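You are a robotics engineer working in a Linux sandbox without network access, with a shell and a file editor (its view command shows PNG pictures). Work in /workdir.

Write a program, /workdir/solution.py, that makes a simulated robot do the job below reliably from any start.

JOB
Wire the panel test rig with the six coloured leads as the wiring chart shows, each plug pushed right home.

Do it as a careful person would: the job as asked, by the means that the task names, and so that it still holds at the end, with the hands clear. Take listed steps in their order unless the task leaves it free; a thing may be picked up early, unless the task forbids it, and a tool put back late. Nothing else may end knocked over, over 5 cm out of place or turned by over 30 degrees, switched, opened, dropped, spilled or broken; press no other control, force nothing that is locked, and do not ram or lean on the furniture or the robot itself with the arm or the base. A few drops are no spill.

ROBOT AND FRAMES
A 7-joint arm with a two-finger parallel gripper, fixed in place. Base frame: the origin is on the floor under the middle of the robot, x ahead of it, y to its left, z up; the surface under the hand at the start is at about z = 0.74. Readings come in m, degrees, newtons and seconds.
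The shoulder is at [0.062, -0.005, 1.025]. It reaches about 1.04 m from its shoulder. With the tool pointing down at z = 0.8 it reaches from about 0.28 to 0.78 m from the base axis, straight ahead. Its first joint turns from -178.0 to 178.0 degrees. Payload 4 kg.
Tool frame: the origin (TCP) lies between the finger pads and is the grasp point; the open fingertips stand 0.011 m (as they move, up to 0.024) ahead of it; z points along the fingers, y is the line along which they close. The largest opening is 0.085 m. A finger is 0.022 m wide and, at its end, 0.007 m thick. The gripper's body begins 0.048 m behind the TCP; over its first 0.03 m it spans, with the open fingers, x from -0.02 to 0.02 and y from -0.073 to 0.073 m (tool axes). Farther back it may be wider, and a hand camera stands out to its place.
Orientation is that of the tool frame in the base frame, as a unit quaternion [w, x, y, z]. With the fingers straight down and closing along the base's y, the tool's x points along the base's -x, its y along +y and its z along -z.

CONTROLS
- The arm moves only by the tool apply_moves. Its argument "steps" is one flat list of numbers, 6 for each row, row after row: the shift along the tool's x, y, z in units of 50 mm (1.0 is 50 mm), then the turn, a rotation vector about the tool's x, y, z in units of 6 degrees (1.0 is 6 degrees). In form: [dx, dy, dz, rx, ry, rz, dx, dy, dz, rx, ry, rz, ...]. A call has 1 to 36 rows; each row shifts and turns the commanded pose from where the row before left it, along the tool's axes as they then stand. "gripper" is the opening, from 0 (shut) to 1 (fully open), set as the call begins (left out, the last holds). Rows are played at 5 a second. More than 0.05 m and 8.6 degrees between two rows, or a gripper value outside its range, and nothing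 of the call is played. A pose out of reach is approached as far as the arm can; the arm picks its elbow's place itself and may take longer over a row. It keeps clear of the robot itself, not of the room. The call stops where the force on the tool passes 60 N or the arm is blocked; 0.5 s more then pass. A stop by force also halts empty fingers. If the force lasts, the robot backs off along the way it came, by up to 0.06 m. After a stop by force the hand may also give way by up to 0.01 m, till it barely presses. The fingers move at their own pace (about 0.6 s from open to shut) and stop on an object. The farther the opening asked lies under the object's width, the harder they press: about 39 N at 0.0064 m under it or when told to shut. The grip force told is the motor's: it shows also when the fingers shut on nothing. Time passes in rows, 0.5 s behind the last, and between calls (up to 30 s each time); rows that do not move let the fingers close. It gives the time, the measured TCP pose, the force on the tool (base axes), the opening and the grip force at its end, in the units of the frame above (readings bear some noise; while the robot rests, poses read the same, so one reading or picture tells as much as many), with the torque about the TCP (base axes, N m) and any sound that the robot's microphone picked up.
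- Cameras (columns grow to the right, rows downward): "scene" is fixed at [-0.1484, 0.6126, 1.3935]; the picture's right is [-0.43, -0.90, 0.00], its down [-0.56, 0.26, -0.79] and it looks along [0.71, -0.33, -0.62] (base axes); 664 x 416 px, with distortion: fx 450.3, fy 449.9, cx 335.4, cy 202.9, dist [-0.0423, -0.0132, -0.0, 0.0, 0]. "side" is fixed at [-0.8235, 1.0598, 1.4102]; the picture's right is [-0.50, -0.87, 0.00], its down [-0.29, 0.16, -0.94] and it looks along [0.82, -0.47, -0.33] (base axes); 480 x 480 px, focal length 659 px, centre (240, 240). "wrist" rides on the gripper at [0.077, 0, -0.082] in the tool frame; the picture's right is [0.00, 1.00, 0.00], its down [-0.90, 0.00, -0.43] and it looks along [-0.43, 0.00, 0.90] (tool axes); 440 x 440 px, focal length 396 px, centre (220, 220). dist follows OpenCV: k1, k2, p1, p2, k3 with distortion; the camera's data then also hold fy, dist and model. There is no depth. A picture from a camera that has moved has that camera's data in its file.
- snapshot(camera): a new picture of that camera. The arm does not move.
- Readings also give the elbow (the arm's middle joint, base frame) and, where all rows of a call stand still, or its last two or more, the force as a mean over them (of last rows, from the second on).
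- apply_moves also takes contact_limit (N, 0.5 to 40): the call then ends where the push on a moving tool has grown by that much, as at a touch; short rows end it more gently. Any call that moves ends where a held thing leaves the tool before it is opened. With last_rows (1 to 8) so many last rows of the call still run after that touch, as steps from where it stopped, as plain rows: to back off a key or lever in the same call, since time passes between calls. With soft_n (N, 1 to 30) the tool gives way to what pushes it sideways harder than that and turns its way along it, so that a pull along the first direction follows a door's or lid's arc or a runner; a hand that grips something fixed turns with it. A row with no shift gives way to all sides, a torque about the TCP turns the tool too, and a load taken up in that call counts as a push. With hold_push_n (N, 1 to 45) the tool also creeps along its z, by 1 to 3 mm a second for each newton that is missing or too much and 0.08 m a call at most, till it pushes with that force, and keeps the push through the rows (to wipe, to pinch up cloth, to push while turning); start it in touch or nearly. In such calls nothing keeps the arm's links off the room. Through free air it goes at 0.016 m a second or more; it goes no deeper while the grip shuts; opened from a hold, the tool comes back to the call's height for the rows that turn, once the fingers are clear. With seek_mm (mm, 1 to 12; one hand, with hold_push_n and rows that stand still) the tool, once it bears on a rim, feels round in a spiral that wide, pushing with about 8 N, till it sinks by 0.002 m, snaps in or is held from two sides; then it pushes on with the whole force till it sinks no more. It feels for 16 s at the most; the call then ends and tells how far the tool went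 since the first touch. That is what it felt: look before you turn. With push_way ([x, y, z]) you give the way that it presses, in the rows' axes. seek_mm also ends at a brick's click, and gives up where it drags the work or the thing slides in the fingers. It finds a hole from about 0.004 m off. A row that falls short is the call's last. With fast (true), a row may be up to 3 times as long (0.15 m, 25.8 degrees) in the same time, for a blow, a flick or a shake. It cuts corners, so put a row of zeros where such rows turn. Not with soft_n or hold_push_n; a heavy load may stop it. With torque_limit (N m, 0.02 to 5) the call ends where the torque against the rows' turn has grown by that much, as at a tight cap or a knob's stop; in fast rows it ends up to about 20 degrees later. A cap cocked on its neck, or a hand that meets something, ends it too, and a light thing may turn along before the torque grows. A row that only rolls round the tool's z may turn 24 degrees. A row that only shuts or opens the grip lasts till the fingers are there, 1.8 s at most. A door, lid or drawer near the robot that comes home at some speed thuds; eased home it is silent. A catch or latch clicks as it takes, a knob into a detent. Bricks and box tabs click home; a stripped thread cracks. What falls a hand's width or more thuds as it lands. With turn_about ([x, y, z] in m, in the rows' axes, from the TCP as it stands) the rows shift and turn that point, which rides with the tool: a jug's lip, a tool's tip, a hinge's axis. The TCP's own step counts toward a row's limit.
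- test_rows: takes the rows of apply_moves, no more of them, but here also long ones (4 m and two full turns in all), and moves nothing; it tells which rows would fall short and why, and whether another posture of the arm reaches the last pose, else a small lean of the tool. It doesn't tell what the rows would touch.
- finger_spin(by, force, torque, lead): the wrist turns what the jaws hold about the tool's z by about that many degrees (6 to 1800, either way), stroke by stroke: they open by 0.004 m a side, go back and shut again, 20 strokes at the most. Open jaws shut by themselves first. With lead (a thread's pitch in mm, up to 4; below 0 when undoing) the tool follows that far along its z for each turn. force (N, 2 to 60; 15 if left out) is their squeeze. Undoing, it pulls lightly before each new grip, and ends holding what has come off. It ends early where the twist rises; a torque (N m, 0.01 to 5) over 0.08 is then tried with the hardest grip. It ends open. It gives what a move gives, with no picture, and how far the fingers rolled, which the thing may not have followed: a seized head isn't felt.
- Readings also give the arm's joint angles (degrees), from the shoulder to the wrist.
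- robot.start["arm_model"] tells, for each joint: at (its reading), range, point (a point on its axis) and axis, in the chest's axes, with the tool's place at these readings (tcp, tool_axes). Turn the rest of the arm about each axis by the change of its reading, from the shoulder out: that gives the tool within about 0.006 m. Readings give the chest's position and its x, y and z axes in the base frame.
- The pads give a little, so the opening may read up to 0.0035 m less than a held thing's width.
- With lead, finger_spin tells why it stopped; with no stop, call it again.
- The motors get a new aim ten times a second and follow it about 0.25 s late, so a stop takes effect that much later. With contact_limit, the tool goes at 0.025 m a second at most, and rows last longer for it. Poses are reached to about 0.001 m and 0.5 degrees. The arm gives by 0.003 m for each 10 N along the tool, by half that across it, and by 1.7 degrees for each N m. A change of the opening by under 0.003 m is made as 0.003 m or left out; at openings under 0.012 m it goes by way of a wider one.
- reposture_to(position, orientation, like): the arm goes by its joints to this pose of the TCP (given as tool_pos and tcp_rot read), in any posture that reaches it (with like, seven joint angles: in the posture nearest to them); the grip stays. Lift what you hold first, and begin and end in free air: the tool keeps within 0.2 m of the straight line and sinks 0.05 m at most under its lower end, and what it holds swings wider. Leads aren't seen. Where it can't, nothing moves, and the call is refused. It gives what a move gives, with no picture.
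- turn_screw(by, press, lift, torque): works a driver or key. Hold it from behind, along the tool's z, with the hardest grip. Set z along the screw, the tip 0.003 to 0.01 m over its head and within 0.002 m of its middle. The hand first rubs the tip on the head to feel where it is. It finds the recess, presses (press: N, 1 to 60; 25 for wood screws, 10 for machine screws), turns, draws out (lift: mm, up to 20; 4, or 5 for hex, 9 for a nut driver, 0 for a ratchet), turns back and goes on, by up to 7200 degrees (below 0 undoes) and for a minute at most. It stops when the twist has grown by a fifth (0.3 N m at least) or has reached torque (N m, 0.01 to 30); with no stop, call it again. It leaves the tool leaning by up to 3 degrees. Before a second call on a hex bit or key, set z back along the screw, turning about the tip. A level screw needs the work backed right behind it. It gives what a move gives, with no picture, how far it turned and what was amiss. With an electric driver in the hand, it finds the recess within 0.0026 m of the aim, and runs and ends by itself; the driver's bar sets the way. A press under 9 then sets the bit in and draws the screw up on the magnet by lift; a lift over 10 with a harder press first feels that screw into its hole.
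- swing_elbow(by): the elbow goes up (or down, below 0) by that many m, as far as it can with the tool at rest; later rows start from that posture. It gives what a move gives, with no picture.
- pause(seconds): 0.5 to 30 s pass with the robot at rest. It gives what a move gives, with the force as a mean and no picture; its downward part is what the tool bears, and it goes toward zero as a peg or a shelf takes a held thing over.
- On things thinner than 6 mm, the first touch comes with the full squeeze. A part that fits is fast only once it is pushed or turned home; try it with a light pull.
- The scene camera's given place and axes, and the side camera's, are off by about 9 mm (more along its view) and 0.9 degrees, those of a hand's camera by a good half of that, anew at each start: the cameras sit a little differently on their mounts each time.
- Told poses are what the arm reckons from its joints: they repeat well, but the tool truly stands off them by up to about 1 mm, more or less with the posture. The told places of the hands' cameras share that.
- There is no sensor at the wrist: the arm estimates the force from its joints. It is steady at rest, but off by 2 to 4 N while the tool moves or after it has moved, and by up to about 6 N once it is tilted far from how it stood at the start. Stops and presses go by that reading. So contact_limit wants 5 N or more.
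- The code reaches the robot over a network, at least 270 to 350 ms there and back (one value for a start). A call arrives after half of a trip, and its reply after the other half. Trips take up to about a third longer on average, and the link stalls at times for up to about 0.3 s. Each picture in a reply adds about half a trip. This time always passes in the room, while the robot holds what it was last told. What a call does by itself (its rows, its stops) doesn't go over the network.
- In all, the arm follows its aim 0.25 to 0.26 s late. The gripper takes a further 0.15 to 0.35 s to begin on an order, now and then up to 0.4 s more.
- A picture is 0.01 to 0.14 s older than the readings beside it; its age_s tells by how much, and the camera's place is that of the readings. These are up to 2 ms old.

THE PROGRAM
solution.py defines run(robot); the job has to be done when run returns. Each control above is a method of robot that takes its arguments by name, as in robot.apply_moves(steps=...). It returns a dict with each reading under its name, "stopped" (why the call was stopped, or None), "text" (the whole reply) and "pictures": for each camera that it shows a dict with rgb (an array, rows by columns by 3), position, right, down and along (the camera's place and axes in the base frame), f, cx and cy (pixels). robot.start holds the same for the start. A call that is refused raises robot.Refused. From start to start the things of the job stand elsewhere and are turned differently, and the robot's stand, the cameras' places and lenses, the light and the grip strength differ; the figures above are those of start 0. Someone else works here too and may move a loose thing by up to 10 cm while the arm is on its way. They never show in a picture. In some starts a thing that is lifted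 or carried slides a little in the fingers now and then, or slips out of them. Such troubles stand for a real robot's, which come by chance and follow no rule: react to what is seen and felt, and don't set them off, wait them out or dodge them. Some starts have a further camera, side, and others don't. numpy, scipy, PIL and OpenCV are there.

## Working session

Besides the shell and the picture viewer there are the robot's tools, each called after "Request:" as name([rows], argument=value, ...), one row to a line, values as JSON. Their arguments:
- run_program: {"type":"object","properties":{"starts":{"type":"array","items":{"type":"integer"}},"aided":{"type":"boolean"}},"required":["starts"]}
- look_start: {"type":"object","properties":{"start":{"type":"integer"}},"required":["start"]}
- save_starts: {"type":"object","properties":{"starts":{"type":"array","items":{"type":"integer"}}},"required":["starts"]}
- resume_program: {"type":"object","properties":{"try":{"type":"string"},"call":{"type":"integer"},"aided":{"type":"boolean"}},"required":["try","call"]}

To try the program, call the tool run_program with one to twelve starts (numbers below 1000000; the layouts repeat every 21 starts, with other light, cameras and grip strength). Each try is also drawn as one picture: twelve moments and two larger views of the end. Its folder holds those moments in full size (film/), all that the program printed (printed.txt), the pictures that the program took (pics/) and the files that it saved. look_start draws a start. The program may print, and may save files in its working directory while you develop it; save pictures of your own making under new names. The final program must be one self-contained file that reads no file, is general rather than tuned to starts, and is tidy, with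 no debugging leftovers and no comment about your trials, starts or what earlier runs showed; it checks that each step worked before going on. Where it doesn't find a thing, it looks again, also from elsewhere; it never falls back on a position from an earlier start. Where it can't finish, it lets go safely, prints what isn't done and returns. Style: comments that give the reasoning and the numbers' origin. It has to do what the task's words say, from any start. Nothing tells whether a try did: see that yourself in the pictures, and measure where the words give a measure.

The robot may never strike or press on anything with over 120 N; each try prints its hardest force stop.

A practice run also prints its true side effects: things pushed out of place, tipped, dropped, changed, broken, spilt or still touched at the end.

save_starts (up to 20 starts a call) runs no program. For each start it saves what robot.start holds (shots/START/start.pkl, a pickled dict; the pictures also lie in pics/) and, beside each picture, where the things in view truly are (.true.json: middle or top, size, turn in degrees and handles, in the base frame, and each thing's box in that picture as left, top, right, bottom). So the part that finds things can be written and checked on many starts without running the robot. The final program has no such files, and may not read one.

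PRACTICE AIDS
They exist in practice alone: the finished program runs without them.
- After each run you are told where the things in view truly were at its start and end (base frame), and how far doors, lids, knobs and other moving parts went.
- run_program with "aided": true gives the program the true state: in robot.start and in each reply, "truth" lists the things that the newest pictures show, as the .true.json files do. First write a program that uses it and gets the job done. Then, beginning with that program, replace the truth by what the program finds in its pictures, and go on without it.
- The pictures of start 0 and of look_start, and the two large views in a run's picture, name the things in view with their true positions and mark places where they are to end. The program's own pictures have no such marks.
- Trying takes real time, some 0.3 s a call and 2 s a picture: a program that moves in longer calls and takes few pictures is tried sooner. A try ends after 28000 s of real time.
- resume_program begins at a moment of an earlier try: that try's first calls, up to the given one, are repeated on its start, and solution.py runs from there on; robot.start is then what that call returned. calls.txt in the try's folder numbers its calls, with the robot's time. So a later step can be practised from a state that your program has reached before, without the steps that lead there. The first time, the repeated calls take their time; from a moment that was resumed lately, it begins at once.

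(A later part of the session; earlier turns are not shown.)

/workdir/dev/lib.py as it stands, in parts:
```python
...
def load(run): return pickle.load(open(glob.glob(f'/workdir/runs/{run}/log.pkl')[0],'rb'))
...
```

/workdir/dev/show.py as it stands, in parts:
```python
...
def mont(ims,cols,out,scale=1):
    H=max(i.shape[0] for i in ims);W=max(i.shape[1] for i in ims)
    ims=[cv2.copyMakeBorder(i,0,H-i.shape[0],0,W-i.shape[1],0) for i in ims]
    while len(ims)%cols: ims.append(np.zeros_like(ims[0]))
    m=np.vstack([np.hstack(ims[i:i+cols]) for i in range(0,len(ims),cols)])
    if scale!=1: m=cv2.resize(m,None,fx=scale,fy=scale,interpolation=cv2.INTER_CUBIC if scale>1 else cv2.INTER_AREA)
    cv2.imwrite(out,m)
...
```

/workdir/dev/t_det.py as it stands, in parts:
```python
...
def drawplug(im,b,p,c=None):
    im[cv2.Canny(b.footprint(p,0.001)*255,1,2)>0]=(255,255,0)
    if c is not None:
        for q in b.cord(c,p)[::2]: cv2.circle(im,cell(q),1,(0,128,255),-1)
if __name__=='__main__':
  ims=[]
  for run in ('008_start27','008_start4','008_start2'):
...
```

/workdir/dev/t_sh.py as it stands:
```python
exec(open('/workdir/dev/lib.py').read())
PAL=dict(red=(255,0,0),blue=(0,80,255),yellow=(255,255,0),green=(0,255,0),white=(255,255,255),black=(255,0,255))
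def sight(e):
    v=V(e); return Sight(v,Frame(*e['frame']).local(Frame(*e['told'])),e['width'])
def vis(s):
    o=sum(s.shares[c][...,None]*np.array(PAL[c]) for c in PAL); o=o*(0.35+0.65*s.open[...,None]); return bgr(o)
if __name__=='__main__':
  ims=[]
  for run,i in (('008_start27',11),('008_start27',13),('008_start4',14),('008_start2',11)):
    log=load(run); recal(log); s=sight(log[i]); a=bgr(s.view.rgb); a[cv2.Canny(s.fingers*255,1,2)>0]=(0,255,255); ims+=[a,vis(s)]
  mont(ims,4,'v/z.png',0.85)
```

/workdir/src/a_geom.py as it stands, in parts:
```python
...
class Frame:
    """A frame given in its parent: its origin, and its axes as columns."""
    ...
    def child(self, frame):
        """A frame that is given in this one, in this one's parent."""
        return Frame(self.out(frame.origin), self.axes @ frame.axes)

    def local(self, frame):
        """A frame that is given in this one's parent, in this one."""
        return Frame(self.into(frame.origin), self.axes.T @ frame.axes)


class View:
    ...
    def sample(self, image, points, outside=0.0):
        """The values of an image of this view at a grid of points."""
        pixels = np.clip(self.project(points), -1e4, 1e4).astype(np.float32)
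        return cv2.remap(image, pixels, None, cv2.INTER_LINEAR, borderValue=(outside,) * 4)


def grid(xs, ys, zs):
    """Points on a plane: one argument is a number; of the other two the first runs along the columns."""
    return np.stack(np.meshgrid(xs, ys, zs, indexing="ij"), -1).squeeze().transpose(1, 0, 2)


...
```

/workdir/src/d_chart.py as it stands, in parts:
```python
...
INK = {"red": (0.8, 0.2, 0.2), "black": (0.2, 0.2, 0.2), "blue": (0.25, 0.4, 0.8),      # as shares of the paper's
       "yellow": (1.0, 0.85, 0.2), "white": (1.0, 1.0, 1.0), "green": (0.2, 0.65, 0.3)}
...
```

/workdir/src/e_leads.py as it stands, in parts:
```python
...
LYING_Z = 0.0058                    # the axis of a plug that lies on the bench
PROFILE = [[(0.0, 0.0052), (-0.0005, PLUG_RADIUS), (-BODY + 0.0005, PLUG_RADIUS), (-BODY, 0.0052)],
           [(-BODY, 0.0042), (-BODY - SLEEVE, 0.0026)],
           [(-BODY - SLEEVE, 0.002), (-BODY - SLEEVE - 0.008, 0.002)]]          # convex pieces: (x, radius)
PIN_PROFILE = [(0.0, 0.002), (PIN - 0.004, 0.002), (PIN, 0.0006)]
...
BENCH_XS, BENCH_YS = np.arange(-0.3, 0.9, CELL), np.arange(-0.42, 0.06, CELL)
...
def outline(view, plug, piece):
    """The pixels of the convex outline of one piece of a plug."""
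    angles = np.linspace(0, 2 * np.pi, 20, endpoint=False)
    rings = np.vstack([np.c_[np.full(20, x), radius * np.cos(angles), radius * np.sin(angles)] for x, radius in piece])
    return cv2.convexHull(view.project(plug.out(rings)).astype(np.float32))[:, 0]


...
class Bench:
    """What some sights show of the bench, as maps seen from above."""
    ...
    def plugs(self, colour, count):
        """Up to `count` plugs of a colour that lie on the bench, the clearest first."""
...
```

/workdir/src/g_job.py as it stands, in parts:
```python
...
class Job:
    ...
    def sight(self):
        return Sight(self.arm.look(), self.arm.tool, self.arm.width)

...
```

Request:
run_program(starts=[27,2,4])

```text
start 27: the program ran to its end; ended at 569 s after 362 calls; force stops 0; side effects: none; picture: runs/009_start27/film.png
truly, at the start (base frame, m): red test lead middle [0.399, 0.241, 0.743]; red plug middle [0.453, 0.356, 0.746], turned -40.0 degrees; red plug middle [0.504, 0.313, 0.746], turned -40.0 degrees; black test lead middle [0.244, 0.294, 0.743]; black plug middle [0.321, 0.395, 0.746], turned -53.0 degrees; black plug middle [0.361, 0.342, 0.746], turned -53.0 degrees; blue test lead middle [0.487, 0.151, 0.743]; blue plug middle [0.523, 0.272, 0.746], turned -31.0 degrees; blue plug middle [0.579, 0.238, 0.746], turned -31.0 degrees; yellow test lead middle [0.547, -0.013, 0.743]; yellow plug middle [0.621, 0.089, 0.746], turned -51.0 degrees; yellow plug middle [0.663, 0.038, 0.746], turned -51.0 degrees; white test lead middle [0.685, -0.052, 0.743]; white plug middle [0.751, 0.057, 0.746], turned -46.0 degrees; white plug middle [0.796, 0.009, 0.746], turned -46.0 degrees; green test lead middle [0.55, 0.098, 0.743]
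truly, at the end (base frame, m): red test lead middle [0.404, 0.332, 0.76]; red plug middle [0.431, 0.469, 0.782], turned -44.0 degrees; red plug middle [0.528, 0.372, 0.782], turned -45.0 degrees; black test lead middle [0.389, 0.323, 0.756]; black plug middle [0.462, 0.438, 0.782], turned -45.0 degrees; black plug middle [0.522, 0.327, 0.747], turned -65.0 degrees; blue test lead middle [0.625, 0.227, 0.794]; blue plug middle [0.584, 0.316, 0.782], turned -45.0 degrees; blue plug middle [0.752, 0.148, 0.782], turned -45.0 degrees; yellow test lead middle [0.585, 0.146, 0.761]; yellow plug middle [0.609, 0.282, 0.782], turned -43.0 degrees; yellow plug middle [0.721, 0.179, 0.782], turned -45.0 degrees; white test lead middle [0.729, -0.036, 0.752]; white plug middle [0.837, 0.063, 0.782], turned -45.0 degrees; white plug middle [0.799, 0.01, 0.746], turned -28.0 degrees; green test lead middle [0.662, 0.18, 0.779]
] w18.9 q[-11, 62, -53, 66, -133, -57, 6] ['stops so far: 1']
   [ 552.2 #136] survey/go p[410.8 -27.6 119.6] F[-0.5 -0.4 -2.1] w18.9 q[-11, 60, -54, 65, -134, -60, 7] ['stops so far: 1']
   [ 554.5 #136] survey/go p[ 539.6 -212.5  254.2] F[-1.2  1.1 -0.4] w18.9 q[-22, 54, -56, 47, -138, -94, 30] ['stops so far: 1']
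   [ 557.3 #137] survey/go p[ 278.9 -212.2  254.1] F[-0.4  0.5  0. ] w18.9 q[-21, 34, -63, 88, -148, -76, 0] ['stops so far: 1']
   [ 560.0 #138] survey/go p[  19.6 -211.4  254.8] F[-0.  -0.1 -0.3] w18.9 q[9, 27, -63, 97, -154, -71, -33] ['stops so far: 1']
found 0 of 2
   [ 561.9 #139] survey/go p[  20.  -211.5  253.7] F[-0.7 -0.1 -0.7] w18.9 q[8, 27, -63, 97, -154, -71, -33] ['stops so far: 1']
   [ 565.5 #140] survey/go p[ 278.8 -212.8  253.8] F[-0.  -0.3  0.6] w18.9 q[-21, 34, -62, 89, -149, -75, 0] ['stops so far: 1']
   [ 568.3 #141] survey/go p[ 539.4 -213.2  252.5] F[-0.4  1.3 -0.6] w18.9 q[-22, 53, -54, 47, -139, -93, 31] ['stops so far: 1']
real time 523 cpu 14

start 2: the program ran to its end; ended at 543 s after 344 calls; force stops 0; side effects: none; picture: runs/009_start2/film.png
truly, at the start (base frame, m): red test lead middle [0.354, -0.167, 0.744]; red plug middle [0.48, -0.133, 0.746], turned -88.0 degrees; red plug middle [0.473, -0.199, 0.746], turned -94.0 degrees; black test lead middle [0.361, 0.109, 0.743]; black plug middle [0.483, 0.075, 0.746], turned -121.0 degrees; black plug middle [0.449, 0.018, 0.746], turned -121.0 degrees; blue test lead middle [0.316, -0.191, 0.744]; blue plug middle [0.44, -0.168, 0.746], turned -89.0 degrees; blue plug middle [0.437, -0.232, 0.746], turned -93.0 degrees; yellow test lead middle [0.349, -0.419, 0.743]; yellow plug middle [0.474, -0.4, 0.746], turned -97.0 degrees; yellow plug middle [0.467, -0.465, 0.746], turned -97.0 degrees; white test lead middle [0.321, -0.619, 0.743]; white plug middle [0.412, -0.532, 0.746], turned -61.0 degrees; white plug middle [0.444, -0.59, 0.746], turned -61.0 degrees; green test lead middle [0.367, -0.247, 0.744]
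truly, at the end (base frame, m): red test lead middle [0.422, -0.062, 0.763]; red plug middle [0.536, 0.027, 0.782], turned -90.0 degrees; red plug middle [0.536, -0.11, 0.782], turned -90.0 degrees; black test lead middle [0.394, 0.024, 0.751]; black plug middle [0.484, 0.077, 0.746], turned -106.0 degrees; black plug middle [0.536, -0.017, 0.782], turned -90.0 degrees; blue test lead middle [0.407, -0.177, 0.755]; blue plug middle [0.536, -0.19, 0.782], turned -90.0 degrees; blue plug middle [0.482, -0.28, 0.748], turned -123.0 degrees; yellow test lead middle [0.437, -0.304, 0.763]; yellow plug middle [0.537, -0.383, 0.782], turned -90.0 degrees; yellow plug middle [0.536, -0.23, 0.782], turned -90.0 degrees; white test lead middle [0.384, -0.59, 0.753]; white plug middle [0.414, -0.527, 0.746], turned -83.0 degrees; white plug middle [0.537, -0.547, 0.782], turned -90.0 degrees; green test lead middle [0.402, -0.264, 0.752]
3.1  252.9] F[-1.3  0.3 -0.2] w18.3 q[-77, 16, -93, 116, -161, -65, -23] 
found 3 of 4
options [(2.73, 0.0, 'white', 553, 6), (11.21, 41.0, 'green', 363, 10), (12.17, 79.0, 'blue', 309, 9)]
=== take white [ 553. -120.    6.] 97 -> 6
   [ 531.0 #136] pick/go p[ 555.6 -140.9   94.1] F[-1.6  2.6 -1.6] w18.3 q[-89, 68, -68, 67, -127, -67, 37] 
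close [(0.99, array([-1.3, -1. ,  0. ]), np.float64(1.9))]
clutter 0.0
   [ 533.0 #137] pick/go p[ 555.3 -143.9   44.3] F[-0.5  3.9 -1.8] w18.3 q[-89, 72, -66, 69, -124, -64, 39] 
close []
   [ 534.9 #138] survey/go p[ 555.1 -143.4  120.1] F[-0.9  3.4 -2.6] w18.3 q[-89, 67, -70, 65, -128, -71, 40] 
   [ 537.2 #138] survey/go p[ 540.7 -212.9  252.7] F[-0.9  1.1 -2.3] w18.3 q[-86, 53, -67, 57, -131, -93, 35] 
   [ 540.1 #139] survey/go p[ 279.7 -213.3  252.3] F[ 1.2  0.9 -2.1] w18.3 q[-95, 33, -81, 102, -145, -75, 5] 
   [ 542.8 #140] survey/go p[  19.6 -212.2  252.9] F[-1.2  2.8 -0.9] w18.3 q[-76, 16, -93, 116, -161, -65, -24] 
real time 440 cpu 18

start 4: the program ran to its end; ended at 666 s after 418 calls; force stops 0; side effects: none; picture: runs/009_start4/film.png
truly, at the start (base frame, m): red test lead middle [0.357, 0.279, 0.743]; red plug middle [0.397, 0.399, 0.746], turned -34.0 degrees; red plug middle [0.452, 0.362, 0.746], turned -34.0 degrees; black test lead middle [0.195, 0.345, 0.743]; black plug middle [0.288, 0.431, 0.746], turned -62.0 degrees; black plug middle [0.319, 0.373, 0.746], turned -62.0 degrees; blue test lead middle [0.399, 0.176, 0.743]; blue plug middle [0.471, 0.281, 0.746], turned -49.0 degrees; blue plug middle [0.514, 0.231, 0.746], turned -49.0 degrees; yellow test lead middle [0.602, 0.034, 0.744]; yellow plug middle [0.64, 0.156, 0.746], turned -32.0 degrees; yellow plug middle [0.693, 0.12, 0.746], turned -33.0 degrees; white test lead middle [0.602, -0.03, 0.744]; white plug middle [0.714, 0.029, 0.746], turned -72.0 degrees; white plug middle [0.728, -0.03, 0.746], turned -78.0 degrees; green test lead middle [0.511, 0.12, 0.743]
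truly, at the end (base frame, m): red test lead middle [0.365, 0.367, 0.761]; red plug middle [0.396, 0.504, 0.782], turned -45.0 degrees; red plug middle [0.491, 0.406, 0.782], turned -45.0 degrees; black test lead middle [0.391, 0.341, 0.763]; black plug middle [0.426, 0.472, 0.782], turned -45.0 degrees; black plug middle [0.521, 0.379, 0.782], turned -45.0 degrees; blue test lead middle [0.557, 0.192, 0.765]; blue plug middle [0.548, 0.35, 0.782], turned -45.0 degrees; blue plug middle [0.716, 0.183, 0.782], turned -45.0 degrees; yellow test lead middle [0.582, 0.172, 0.763]; yellow plug middle [0.577, 0.323, 0.782], turned -45.0 degrees; yellow plug middle [0.683, 0.212, 0.782], turned -45.0 degrees; white test lead middle [0.629, 0.133, 0.764]; white plug middle [0.605, 0.293, 0.782], turned -45.0 degrees; white plug middle [0.801, 0.099, 0.782], turned -46.0 degrees; green test lead middle [0.617, 0.139, 0.762]
ded pose is now the measured one']
snap [] [409.4164   7.5594  39.1233]
   [ 650.1 #158] wire/insert/press p[409.6 -13.9  65.4] F[-2.  -3.5  0.6] w12.1 q[-2, 66, -52, 60, -131, -66, 1] ['stops so far: 1']
   [ 652.6 #158] wire/insert/grip p[409.5 -13.9  65.4] F[-1.1 -0.1 -1.9] w18.9 q[-2, 66, -52, 61, -131, -66, 1] ['stops so far: 1']
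   [ 654.5 #159] insert/go p[410.  -17.3  95. ] F[-0.5  0.5 -2.6] w18.9 q[-3, 63, -53, 60, -132, -68, 2] ['stops so far: 1']
   [ 655.5 #159] survey/go p[409.7 -16.8 118.9] F[-0.6  0.4 -1.5] w18.9 q[-3, 62, -54, 58, -133, -71, 3] ['stops so far: 1']
   [ 658.5 #159] survey/go p[ 538.4 -212.1  253.2] F[-2.1  0.3 -1.3] w18.9 q[-25, 49, -59, 59, -138, -89, 22] ['stops so far: 1']
   [ 661.3 #160] survey/go p[ 279.5 -213.6  253. ] F[-0.6 -0.4 -1.3] w18.9 q[-18, 32, -65, 93, -149, -74, -7] ['stops so far: 1']
   [ 664.9 #161] survey/go p[  20.8 -213.5  253.6] F[-0.4 -0.1 -1.6] w18.9 q[16, 28, -63, 96, -153, -71, -40] ['stops so far: 1']
real time 574 cpu 16
```

```bash
cd /workdir && for s in 27 2 4; do echo "##### $s"; grep -v '^   \[' runs/009_start$s/printed.txt | grep -v '^options\|^ *$\|^clutter 0.0' | sed 's/np.float64//g; s/array//g' | tr '\n' ' ' | sed 's/found/\nfound/g' | cut -c1-420; done; grep -h 'heard' runs/009_start4/printed.txt | head -5; grep -n -m3 -B3 -A3 'stops so far' runs/009_start4/printed.txt | cut -c1-400 | head -40
```

```text
##### 27
{'red': [0, 2], 'black': [1, 3], 'blue': [4, 9], 'yellow': [5, 8], 'white': [6, 11], 'green': [7, 10]} 
found 10 of 12 === take red [161. -62.   6.] 95 -> 2 close [(1.0, ([-0.1,  4.8,  0. ]), (-1.2)), (1.0, ([-65.8,  -0.2,   0. ]), (0.0))] close [(1.0, ([ 0.3, -1. ,  0. ]), (0.6)), (1.0, ([-65.3,  -6. ,   0. ]), (1.2))] depth -6.685591952314711 snap ['heard: snap'] [136.8428   2.7148  39.8702] 
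found 9 of 11 === take red [ 94. -64.   6.] 90 -> 0 close [(1.0, ([0.2, 2. , 0. ]), (-1.2))] close [(1.0, ([ 0.8, -1. ,  0. ]), (-1.9)), (0.74, ([ 74.2, -46.3,   0. ]), (-164.4))] depth -5.701547130135522 snap ['heard: snap'] [-0.094   0.7669 41.4637] 
found 8 of 10 === take black [ -24. -130.    6.] 83 -> 1 close [(1.0, ([0.3, 1.3, 0. ]), (0.0)), (0.82, ([66.9, -6.3,  0. ]), (0.0))] close [(1.0, ([-0.1, -0.3,  0. ]), (0.0)), (0.75, ([66.8, -6.6,  0. ]), (-1.9))] depth -4.958275031897171 snap ['heard: snap'] [43.9677  3.3922 39.9979] 
found 7 of 9 === take green [307. -56.   6.] 93 -> 7 close [(1.0, ([1.2, 0.8, 0. ]), (-0.6)), (1.0, ([67. ,  1.5,  0. ]), (-0.6))] close [(1.0, ([-0.1, -0.2,  0. ]), (0.5)), (0.99, ([65.8,  0.2,  0. ]), (0.0))] depth -4.135211193789446 snap ['heard: snap'] [337.2386   2.5931  40.7985] 
found 6 of 8 === take green [375. -61.   6.] 98 -> 10 close [(1.0, ([-0.8,  8.9,  0. ]), (-0.6))] 
found 6 of 8 === take green [375. -62.   6.] 99 -> 10 close [(1.0, ([-1.2,  9.9,  0. ]), (-0.6))] 
found 6 of 8 === take green [375. -61.   6.] 99 -> 10 close [(1.0, ([-1. ,  9.4,  0. ]), (-1.2))] 
found 6 of 8 === take green [375. -59.   6.] 99 -> 10 close [(1.0, ([-0.8,  7.5,  0. ]), (-0.6))] close [(1.0, ([ 0.5, -0.8,  0. ]), (0.0))] depth -5.228414235478554 snap ['heard: snap'] [530.1353   1.6665  41.3797] 
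found 5 of 7 === take blue [265. -58.   6.] 103 -> 9 close [(1.0, ([-0.2,  1.4,  0. ]), (0.0)), (0.99, ([-64.5, -14.9,   0. ]), (1.2))] close [(1.0, ([-0.2,  0. ,  0. ]), (1.2)), (1.0, ([-64. , -16.5,   0. ]), (1.9))] depth -4.0078407574807855 snap ['heard: snap'] [454.303    2.3061  40.803 ] 
found 4 of 6 === take black [  41. -137.    6.] 90 -> 3 close [(0.88, ([-1.2,  3.7,  0. ]), (7.4))] clutter 32.0 close [(0.91, ([-1.2, -0.1,  0. ]), (1.9))] clutter 2.0 depth -15.72939672481636 depth -14.897463214400275 depth -15.423569726035494 
found 3 of 6 === take blue [194. -84.   6.] 147 -> 4 close [(1.0, ([-4.4,  4. ,  0. ]), (0.6))] close [(1.0, ([-0.5,  0. ,  0. ]), (0.6))] depth -3.6547952101831025 snap ['heard: snap'] [217.1154   2.9651  41.0538] 
found 2 of 5 === take yellow [ 404. -135.    6.] 83 -> 5 close [(1.0, ([0.1, 2.5, 0. ]), (0.0)), (0.97, ([65.9, -3.1,  0. ]), (-0.6))] clutter 108.0 close [(1.0, ([ 0.1, -0. ,  0. ]), (0.6)), (0.92, ([66.1, -6.8,  0. ]), (-1.2))] clutter 59.0 depth -9.882584460526676 snap [] [257.1917  -0.0011  37.7945] 
found 2 of 4 === take white [518. -65.   6.] 89 -> 11 close [(0.99, ([-0.4,  2.2,  0. ]), (-0.6)), (0.96, ([66.7, -0.8,  0. ]), (-2.5))] close [(0.77, ([-0.4, -3. ,  0. ]), (1.9)), (0.97, ([68.5, -0.7,  0. ]), (-1.2))] depth -6.247542773800744 snap ['heard: snap'] [574.4383   1.3437  40.1693] 
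found 1 of 3 === take yellow [ 484. -151.    6.] 32 -> 8 close [(1.0, ([3.6, 2.4, 0. ]), (0.0))] close [(1.0, ([0. , 0.3, 0. ]), (0.6))] depth -8.596434457247806 snap ['heard: snap'] [410.1933   2.5     40.8238] 
found 0 of 2 real time 523 cpu 14 
##### 2
{'red': [0, 2], 'black': [1, 3], 'blue': [4, 9], 'yellow': [5, 8], 'white': [6, 11], 'green': [7, 10]} 
found 11 of 12 === take black [ 14. -88.   6.] 61 -> 1 close [(1.0, ([0.8, 1.4, 0. ]), (-1.1)), (1.0, ([-56.4,  33.8,   0. ]), (-1.2))] close [(1.0, ([0.2, 0. , 0. ]), (-0.6)), (1.0, ([-57.4,  32.6,   0. ]), (0.5))] depth -2.305061931788293 snap ['heard: snap'] [44.4104  3.3738 39.8   ] 
found 10 of 11 === take red [160. -56.   6.] 91 -> 0 close [(1.0, ([-0.7,  2. ,  0. ]), (1.2)), (1.0, ([66.6, -6. ,  0. ]), (-5.0))] close [(1.0, ([ 0.1, -1. ,  0. ]), (0.5)), (1.0, ([67.3, -8.3,  0. ]), (-6.9))] depth -3.7617989580462816 snap ['heard: snap'] [ 0.1817  1.5589 40.4745] 
found 9 of 10 === take red [231. -63.   6.] 79 -> 2 close [(1.0, ([-0.3,  1. ,  0. ]), (0.6))] close [(1.0, ([0.3, 0. , 0. ]), (0.6))] depth -2.8521235133848433 snap ['heard: snap'] [137.3823   2.6356  40.5508] 
found 8 of 9 === take blue [171. -89.   6.] 52 -> 4 close [(1.0, ([1.8, 0.7, 0. ]), (-1.2)), (0.79, ([ 84.2, -12.9,   0. ]), (41.1))] clutter 33.0 close [(1.0, ([1. , 1.3, 0. ]), (0.0))] clutter 48.0 depth -1.9500054922238392 snap ['heard: snap'] [217.4222   4.4154  40.1607] 
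found 7 of 8 === take white [612. -93.   6.] 118 -> 11 close [(0.99, ([-1.5, -1. ,  0. ]), (1.9)), (0.95, ([-60.5, -31.5,   0. ]), (1.9))] close [(0.83, ([-2. ,  2.7,  0. ]), (0.0)), (0.98, ([-61. , -29.4,   0. ]), (0.6))] depth -0.8033534642916569 snap ['heard: snap'] [574.767    4.9662  40.9361] 
found 6 of 7 === take yellow [428. -61.   6.] 82 -> 8 close [(1.0, ([-0.3,  0.4,  0. ]), (1.2)), (1.0, ([65.3, -7.8,  0. ]), (0.6))] close [(1.0, ([ 0.2, -0.3,  0. ]), (-0.6)), (0.95, ([65.2, -7.8,  0. ]), (-1.2))] depth -4.433635776023105 snap ['heard: snap'] [410.4747   1.6024  40.7847] 
found 5 of 6 === take green [304. -48.   6.] 66 -> 7 close [(1.0, ([0.4, 1.3, 0. ]), (-0.6)), (1.0, ([ 59.9, -25.7,   0. ]), (-3.1))] close [(1.0, ([0.6, 0. , 0. ]), (-0.6)), (1.0, ([ 60. , -26.9,   0. ]), (-3.8))] depth -3.4163232453210957 snap ['heard: snap'] [337.4129   2.3047  40.9862] 
found 4 of 5 === take yellow [491. -70.   6.] 89 -> 5 close [(1.0, ([3.1, 1.4, 0. ]), (-4.4)), (0.78, ([-104.7,   -9. ,    0. ]), (-179.7))] close [(1.0, ([0.5, 1.3, 0. ]), (-0.6))] depth -2.4564130534464184 snap ['heard: snap'] [257.6125   2.947   41.0385] 
found 3 of 4 === take blue [297. -80.   6.] -120 -> 9 close [(0.99, ([14.4, 21.7,  0. ]), (179.8)), (0.76, ([-124.1,  -14. ,    0. ]), (25.9))] 
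found 3 of 4 === take white [ 552. -121.    6.] 97 -> 6 close [(0.99, ([-1. , -0.9,  0. ]), (1.2)), (0.68, ([35.8, 54.3,  0. ]), (28.9))] close [] 
found 3 of 4 === take blue [297. -79.   6.] -120 -> 9 close [(0.99, ([14.3, 20.3,  0. ]), (179.8)), (0.76, ([-123. ,   -1.6,    0. ]), (30.7))] 
found 3 of 4 === take white [ 553. -120.    6.] 96 -> 6 close [(0.99, ([-1.4, -1.1,  0. ]), (2.5))] close [] 
found 3 of 4 === take white [ 552. -121.    6.] 98 -> 6 close [(0.99, ([-0.4, -0.4,  0. ]), (0.6))] close [] 
found 3 of 4 === take white [ 553. -121.    6.] 96 -> 6 close [(0.99, ([-1.5,  0.2,  0. ]), (2.5))] close [] 
found 3 of 4 === take blue [297. -80.   6.] -120 -> 9 close [(0.99, ([14.2, 21.3,  0. ]), (179.8)), (0.79, ([-121.9,   39.2,    0. ]), (-148.2))] 
found 3 of 4 === take white [ 552. -121.    6.] 98 -> 6 close [(0.98, ([-0.5, -0. ,  0. ]), (0.6))] close [] 
found 3 of 4 === take white [ 552. -120.    6.] 97 -> 6 close [(0.99, ([-0.7, -1.1,  0. ]), (1.9))] close [] 
found 3 of 4 === take white [ 553. -120.    6.] 97 -> 6 close [(0.99, ([-1.3, -1. ,  0. ]), (1.9))] close [] real time 440 cpu 18 
##### 4
{'red': [0, 2], 'black': [1, 3], 'blue': [4, 9], 'yellow': [5, 8], 'white': [6, 11], 'green': [7, 10]} 
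found 12 of 12 === take red [139. -60.   6.] 100 -> 2 close [(1.0, ([-0.6,  1. ,  0. ]), (1.1)), (1.0, ([-65.3, -12.2,   0. ]), (2.4))] close [(1.0, ([-0.3,  0.5,  0. ]), (0.6)), (0.93, ([-67.9,  -8.1,   0. ]), (12.4))] depth -3.3757695332643882 snap [] [135.8248   5.3111  38.5689] 
found 11 of 11 === take blue [ 212. -104.    6.] 86 -> 4 close [(1.0, ([0.1, 2. , 0. ]), (-1.2)), (0.99, ([65.6, -5. ,  0. ]), (-1.2))] close [(1.0, ([0. , 0.8, 0. ]), (1.2)), (0.95, ([66.2, -5.8,  0. ]), (-0.6))] depth -1.4985881302752266 snap ['heard: snap'] [216.1905   4.8915  39.2484] 
found 10 of 10 === take black [  42. -146.    6.] 73 -> 3 close [(1.0, ([0.3, 0.1, 0. ]), (-0.6)), (1.0, ([-63.9,  19.3,   0. ]), (1.2))] close [(1.0, ([-0.1,  1.6,  0. ]), (0.6)), (0.86, ([-63.8,  23.5,   0. ]), (6.1))] depth -2.284910446534113 snap ['heard: snap'] [176.1918   4.716   39.9004] 
found 9 of 9 === take red [ 73. -73.   6.] 95 -> 0 close [(1.0, ([-0.2,  2.2,  0. ]), (0.6)), (0.72, ([ 93.5, -46.4,   0. ]), (-169.9))] close [(1.0, ([ 0. , -0.5,  0. ]), (-0.6))] depth -4.564014880548313 snap ['heard: snap'] [-1.0814  3.7635 40.4408] 
found 8 of 8 === take black [ -41. -131.    6.] 143 -> 1 close [(0.96, ([-3.6,  1.6,  0. ]), (0.6))] close [(1.0, ([0.3, 0.4, 0. ]), (0.0))] depth -4.9127114783545744 snap ['heard: snap'] [43.2861  5.4285 38.6979] 
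found 7 of 7 === take green [311. -76.   6.] 94 -> 7 close [(1.0, ([-0.5,  7.2,  0. ]), (0.0)), (1.0, ([65.2, 11.2,  0. ]), (0.0))] close [(1.0, ([0. , 0.8, 0. ]), (0.0)), (0.97, ([66.2,  5.2,  0. ]), (-1.2))] depth -4.009298986211305 snap ['heard: snap'] [336.0454   5.2377  39.443 ] 
found 6 of 6 === take white [ 566. -111.    6.] 63 -> 6 close [(0.99, ([ 1.4, -0.5,  0. ]), (-1.2)), (0.99, ([ 54.8, -32. ,   0. ]), (-7.4))] close [(0.74, ([-0.7,  0.6,  0. ]), (0.0)), (0.97, ([ 53.1, -31.7,   0. ]), (-5.5))] depth -4.575288026789338 snap ['heard: snap'] [296.1196   6.0429  38.6453] 
found 5 of 5 === take yellow [419. -70.   6.] 84 -> 5 close [(1.0, ([-0.3,  1. ,  0. ]), (0.0)), (0.99, ([63.2,  8.7,  0. ]), (4.9))] close [(1.0, ([ 0.4, -0.3,  0. ]), (0.6)), (0.94, ([64.4,  6.9,  0. ]), (2.4))] depth -3.930397378322438 snap ['heard: snap'] [256.138    2.7868  40.3879] 
found 4 of 4 === take white [ 560. -161.    6.] 8 -> 11 close [(1.0, ([ 2.2, -0.5,  0. ]), (0.0))] close [(0.96, ([ 0. , -0.6,  0. ]), (0.0))] depth -2.644913045109918 snap ['heard: snap'] [573.1168   6.0658  39.9182] 
found 3 of 3 === take yellow [517. -16.   6.] 71 -> 8 close [(1.0, ([-0. ,  2.1,  0. ]), (0.6))] close [(0.78, ([ -0.9, -11.7,   0. ]), (-4.4))] 
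found 3 of 3 === take yellow [516. -16.   6.] 71 -> 8 close [(1.0, ([-0.1,  1.2,  0. ]), (0.6))] close [(0.8, ([-0.7, -9.1,  0. ]), (-3.7))] 
found 3 of 3 === take yellow [516. -16.   6.] 71 -> 8 close [(1.0, ([-0.1,  1.2,  0. ]), (0.6))] close [(0.79, ([-0.6, -7.2,  0. ]), (-3.1))] depth -23.260656583100307 depth -17.139054217690326 depth -22.908398421714406 
found 3 of 3 === take green [377. -64.   6.] 102 -> 10 close [(1.0, ([-1.2,  1.4,  0. ]), (1.2))] close [(1.0, ([0. , 0.2, 0. ]), (0.6)), (0.73, ([-64.7, -36.2,   0. ]), (171.8))] depth -3.719576915052848 snap ['heard: snap'] [529.065    5.5652  39.6466] 
found 2 of 2 === take blue [ 280. -109.    6.] 89 -> 9 close [(1.0, ([-0.2,  2. ,  0. ]), (0.0)), (0.74, ([-97.1,   4.4,   0. ]), (166.1))] close [(1.0, ([-1.3,  0.3,  0. ]), (3.1))] depth -4.897720527857772 snap ['heard: snap'] [453.0357   4.0211  39.6923] 
found 1 of 1 === take yellow [416. -42.   6.] 145 -> 8 close [(0.87, ([-1. ,  3.7,  0. ]), (-2.5)), (0.7, ([-114.4,  -66.3,    0. ]), (-173.5))] clutter 144.0 close [(0.94, ([ 7., -4.,  0.]), (-2.5))] 
found 1 of 1 === take yellow [417. -42.   6.] 144 -> 8 close [(0.86, ([-0.9,  4.2,  0. ]), (-1.9))] clutter 144.0 close [(0.84, ([-1.8,  1.5,  0. ]), (0.0)), (0.87, ([10.3, -6.7,  0. ]), (-3.6))] clutter 63.0 depth -3.4959156016481745 snap [] [409.4164   7.5594  39.1233] real time 574 cpu 16 
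   [ 123.0 #30] wire/insert/press p[216.2 -16.2  61.1] F[ -3.2 -31.9   8.2] w12.1 q[8, 56, -48, 86, -125, -47, -29] ['heard: snap']
snap ['heard: snap'] [216.1905   4.8915  39.2484]
   [ 164.8 #40] wire/insert/press p[176.2 -16.3  61.8] F[ -2.7 -26.7   6.8] w12.1 q[12, 55, -48, 88, -124, -46, -34] ['heard: snap']
snap ['heard: snap'] [176.1918   4.716   39.9004]
   [ 205.6 #50] wire/insert/press p[ -1.  -17.3  61.7] F[ -0.2 -25.4   5.1] w11.6 q[33, 55, -46, 86, -122, -49, -53] ['heard: snap']
383-depth -3.4959156016481745
384-   [ 642.1 #158] wire/insert/press p[409.7 -15.9  63.7] F[ -7.1 -25.2   5.3] w12.1 q[-7, 64, -52, 69, -129, -56, -1] 
385-   [ 644.9 #158] wire/insert/press p[409.6 -15.3  64.4] F[ -7.6 -27.5   8.5] w12.1 q[-5, 64, -53, 66, -129, -59, 0] 
386:   [ 648.3 #158] wire/insert/press p[409.6 -13.9  65.4] F[-1.8 -4.2  1.1] w12.1 q[-2, 66, -52, 60, -131, -66, 1] ['stops so far: 1', 'stopped in row 10: the arm was blocked (hand on something outside); the commanded pose is now the measured one']
387-snap [] [409.4164   7.5594  39.1233]
388:   [ 650.1 #158] wire/insert/press p[409.6 -13.9  65.4] F[-2.  -3.5  0.6] w12.1 q[-2, 66, -52, 60, -131, -66, 1] ['stops so far: 1']
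389:   [ 652.6 #158] wire/insert/grip p[409.5 -13.9  65.4] F[-1.1 -0.1 -1.9] w18.9 q[-2, 66, -52, 61, -131, -66, 1] ['stops so far: 1']
390-   [ 654.5 #159] insert/go p[410.  -17.3  95. ] F[-0.5  0.5 -2.6] w18.9 q[-3, 63, -53, 60, -132, -68, 2] ['stops so far: 1']
391-   [ 655.5 #159] survey/go p[409.7 -16.8 118.9] F[-0.6  0.4 -1.5] w18.9 q[-3, 62, -54, 58, -133, -71, 3] ['stops so far: 1']
392-   [ 658.5 #159] survey/go p[ 538.4 -212.1  253.2] F[-2.1  0.3 -1.3] w18.9 q[-25, 49, -59, 59, -138, -89, 22] ['stops so far: 1']
```

View /workdir/runs/009_start4/film.png

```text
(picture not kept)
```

```bash
cd /workdir && cat > dev/t_sv.py <<'EOF'
exec(open('/workdir/dev/t_det.py').read().split("if __name__=='__main__':\n  ims")[0])
def surveys(log):
    out=[];cur=[]
    for i,e in enumerate(log):
        if 'survey' in e['stack']:
            cur.append(i)
            if len(cur)==3: out.append(cur);cur=[]
        else: cur=[]
    return out
def rgbmap(b):
    spots=grid(BENCH_XS,BENCH_YS,LYING_Z); best=np.zeros(spots.shape[:2],np.float32); out=np.zeros(spots.shape,np.float32)
    for s in b.sights:
        m=s.view.sample(cv2.distanceTransform(np.pad(1-s.fingers,1),cv2.DIST_L2,3)[1:-1,1:-1],spots)
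        out[m>best]=s.view.sample(s.view.rgb,spots)[m>best]; best=np.maximum(best,m)
    return bgr(out)
if __name__=='__main__':
    run=sys.argv[1]; log=load(run); sv=surveys(log); ims=[]
    for k in map(int,sys.argv[2:]):
        b=Bench([sight(log[i]) for i in sv[k]]); im=rgbmap(b)
        for c in INK:
            for s,p in b.plugs(c,2): drawplug(im,b,p)
        im=im[::-1][20:400,180:1020].copy(); cv2.putText(im,f'{k} #{sv[k][0]}',(5,370),0,0.6,(0,255,255),1); ims.append(im)
    mont(ims,2,'v/z.png',0.9)
EOF
python dev/t_sv.py 009_start27 0 3 5 9 10 11 12 15
```

```text
(no output)
```

View /workdir/v/z.png

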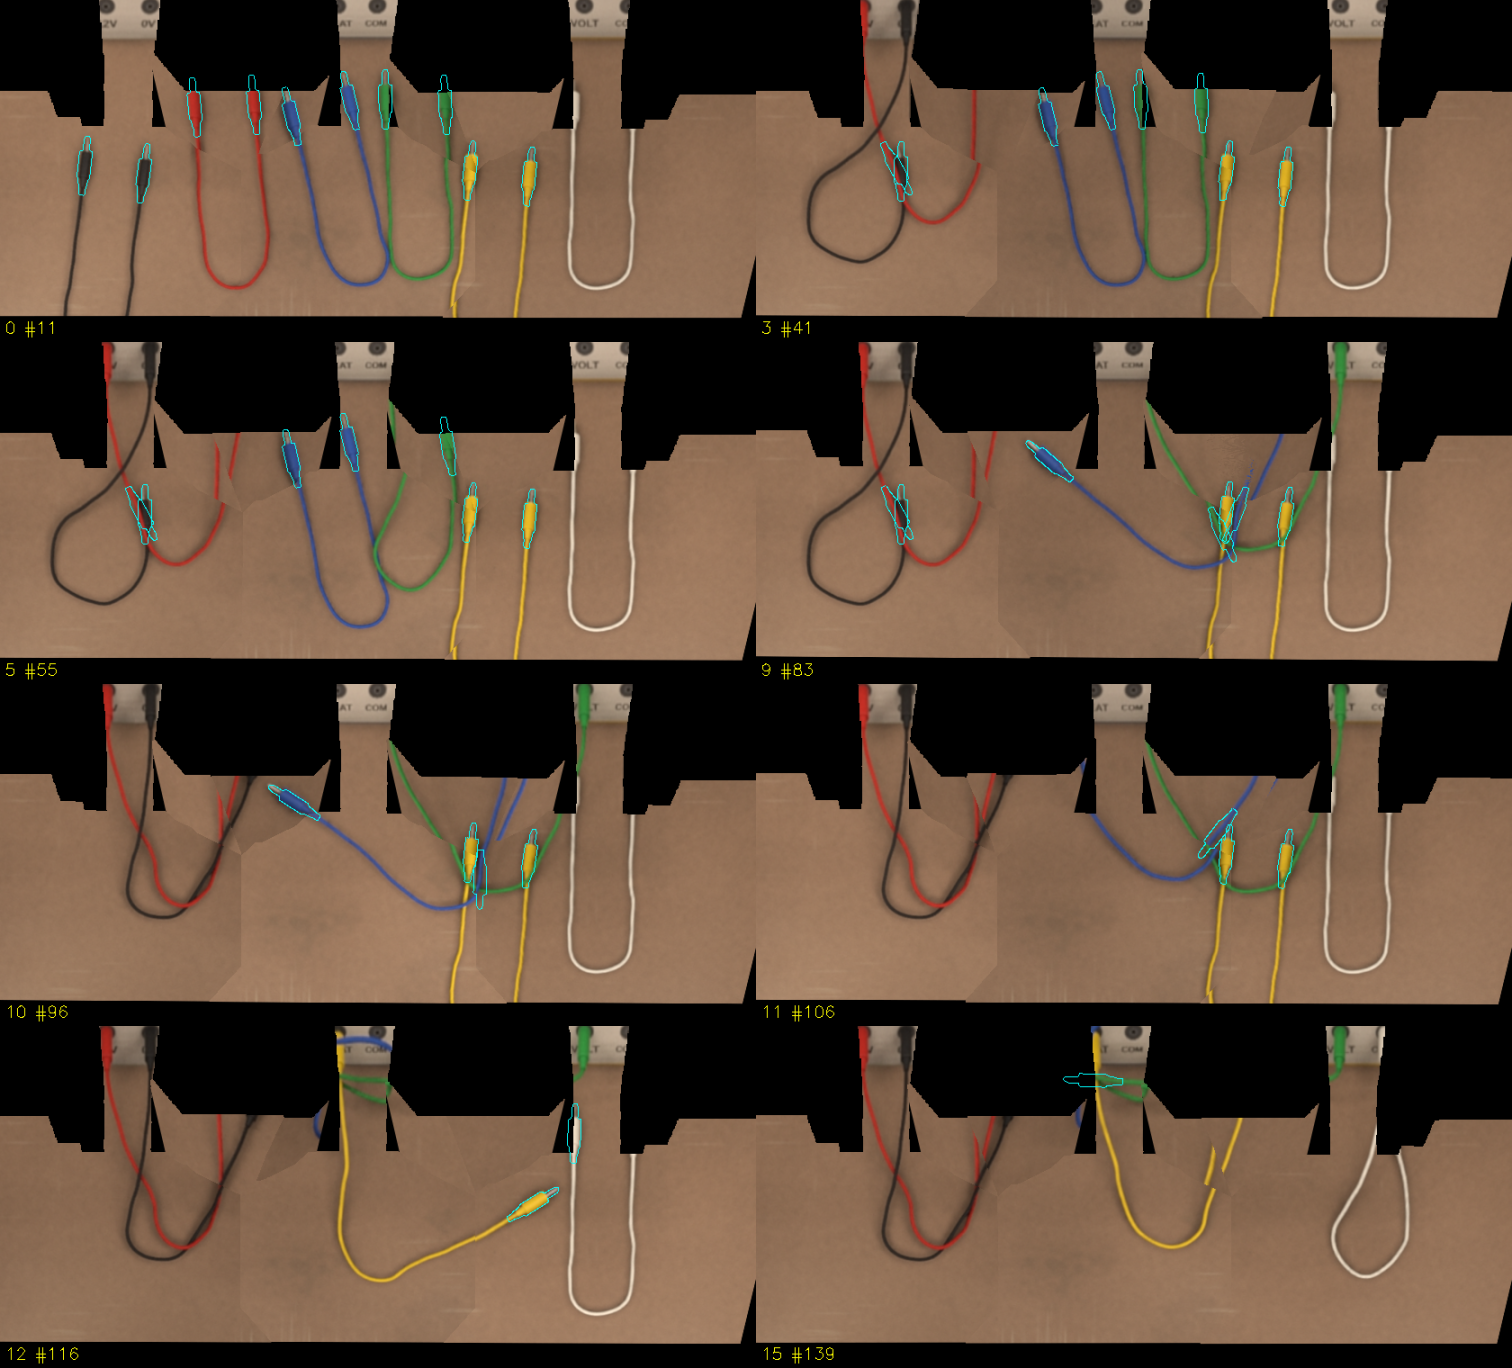

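```bash
cd /workdir && python dev/t_sv.py 009_start4 2 5 7 8 9 12 13 14
```

```text
(no output)
```

View /workdir/v/z.png

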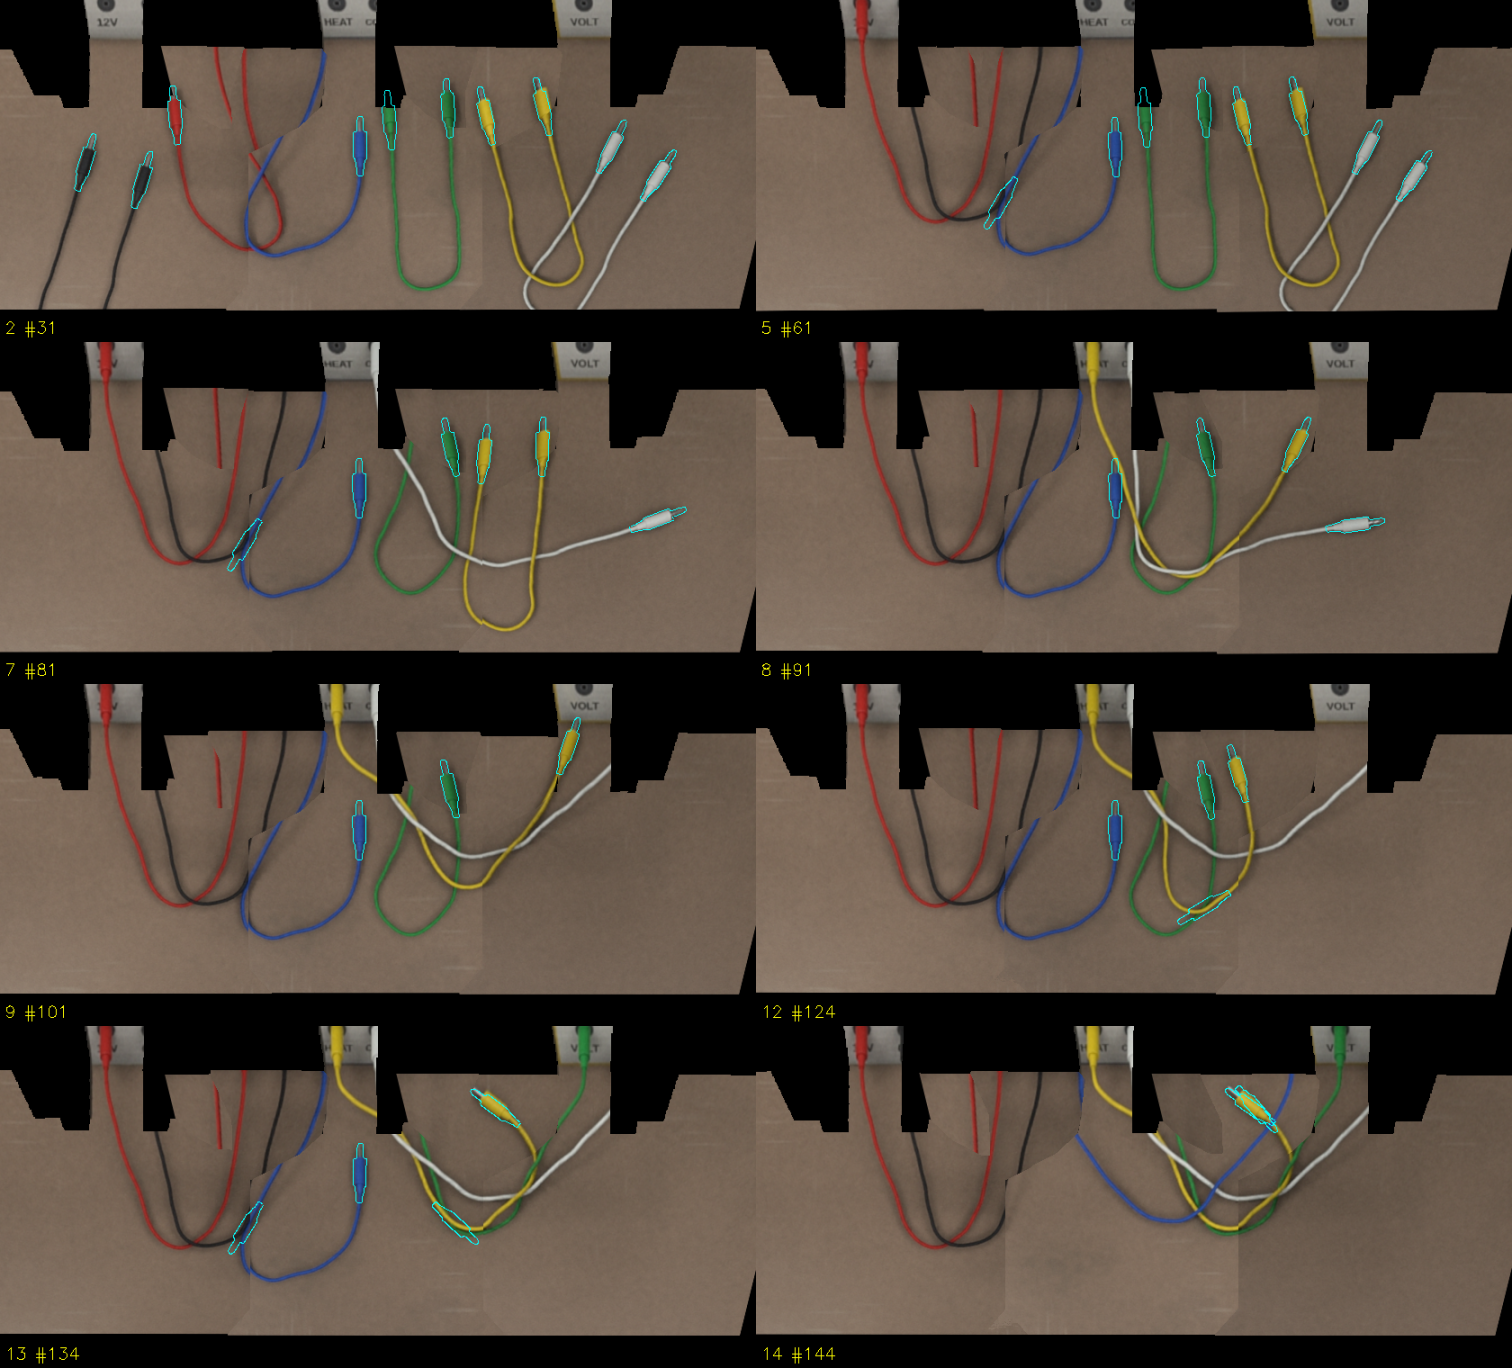

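```bash
cd /workdir && cat > dev/t_ih.py <<'EOF'
exec(open('/workdir/dev/t_sv.py').read().split("if __name__=='__main__':\n    run=")[0])
def tool(e): return Frame(*e['frame']).local(Frame(*e['told']))
def crop(e,plug=None,box=(170,440,150,290),sc=1.5):
    v=V(e); im=bgr(v.rgb)[box[0]:box[1],box[2]:box[3]]; im=cv2.resize(im,None,fx=sc,fy=sc,interpolation=cv2.INTER_CUBIC)
    if plug is not None:
        for piece in (*PROFILE,PIN_PROFILE):
            o=(outline(v,plug,piece)-[box[2],box[0]]+0.5)*sc-0.5
            cv2.polylines(im,[np.round(o*16).astype(np.int32)],True,(255,255,0),1,cv2.LINE_AA,4)
    return im
if __name__=='__main__':
    log=load(sys.argv[1]); ims=[]
    for st in ('ref','carried','before'):
        row=[i for i,e in enumerate(log) if e['info'].get('stage')==st and (st!='before' or log[i-1]['info'].get('stage')=='carried')]
        for k in map(int,sys.argv[2:]):
            e=log[row[k]]; im=crop(e,tool(e).child(Frame(*e['info']['held'])) if st=='ref' else None); cv2.putText(im,f'{row[k]}',(3,14),0,0.5,(0,255,255),1); ims.append(im)
    mont(ims,len(sys.argv)-2,'v/z.png',1)
EOF
python dev/t_ih.py 009_start27 0 2 3 5 6 8 9
```

```text
(no output)
```

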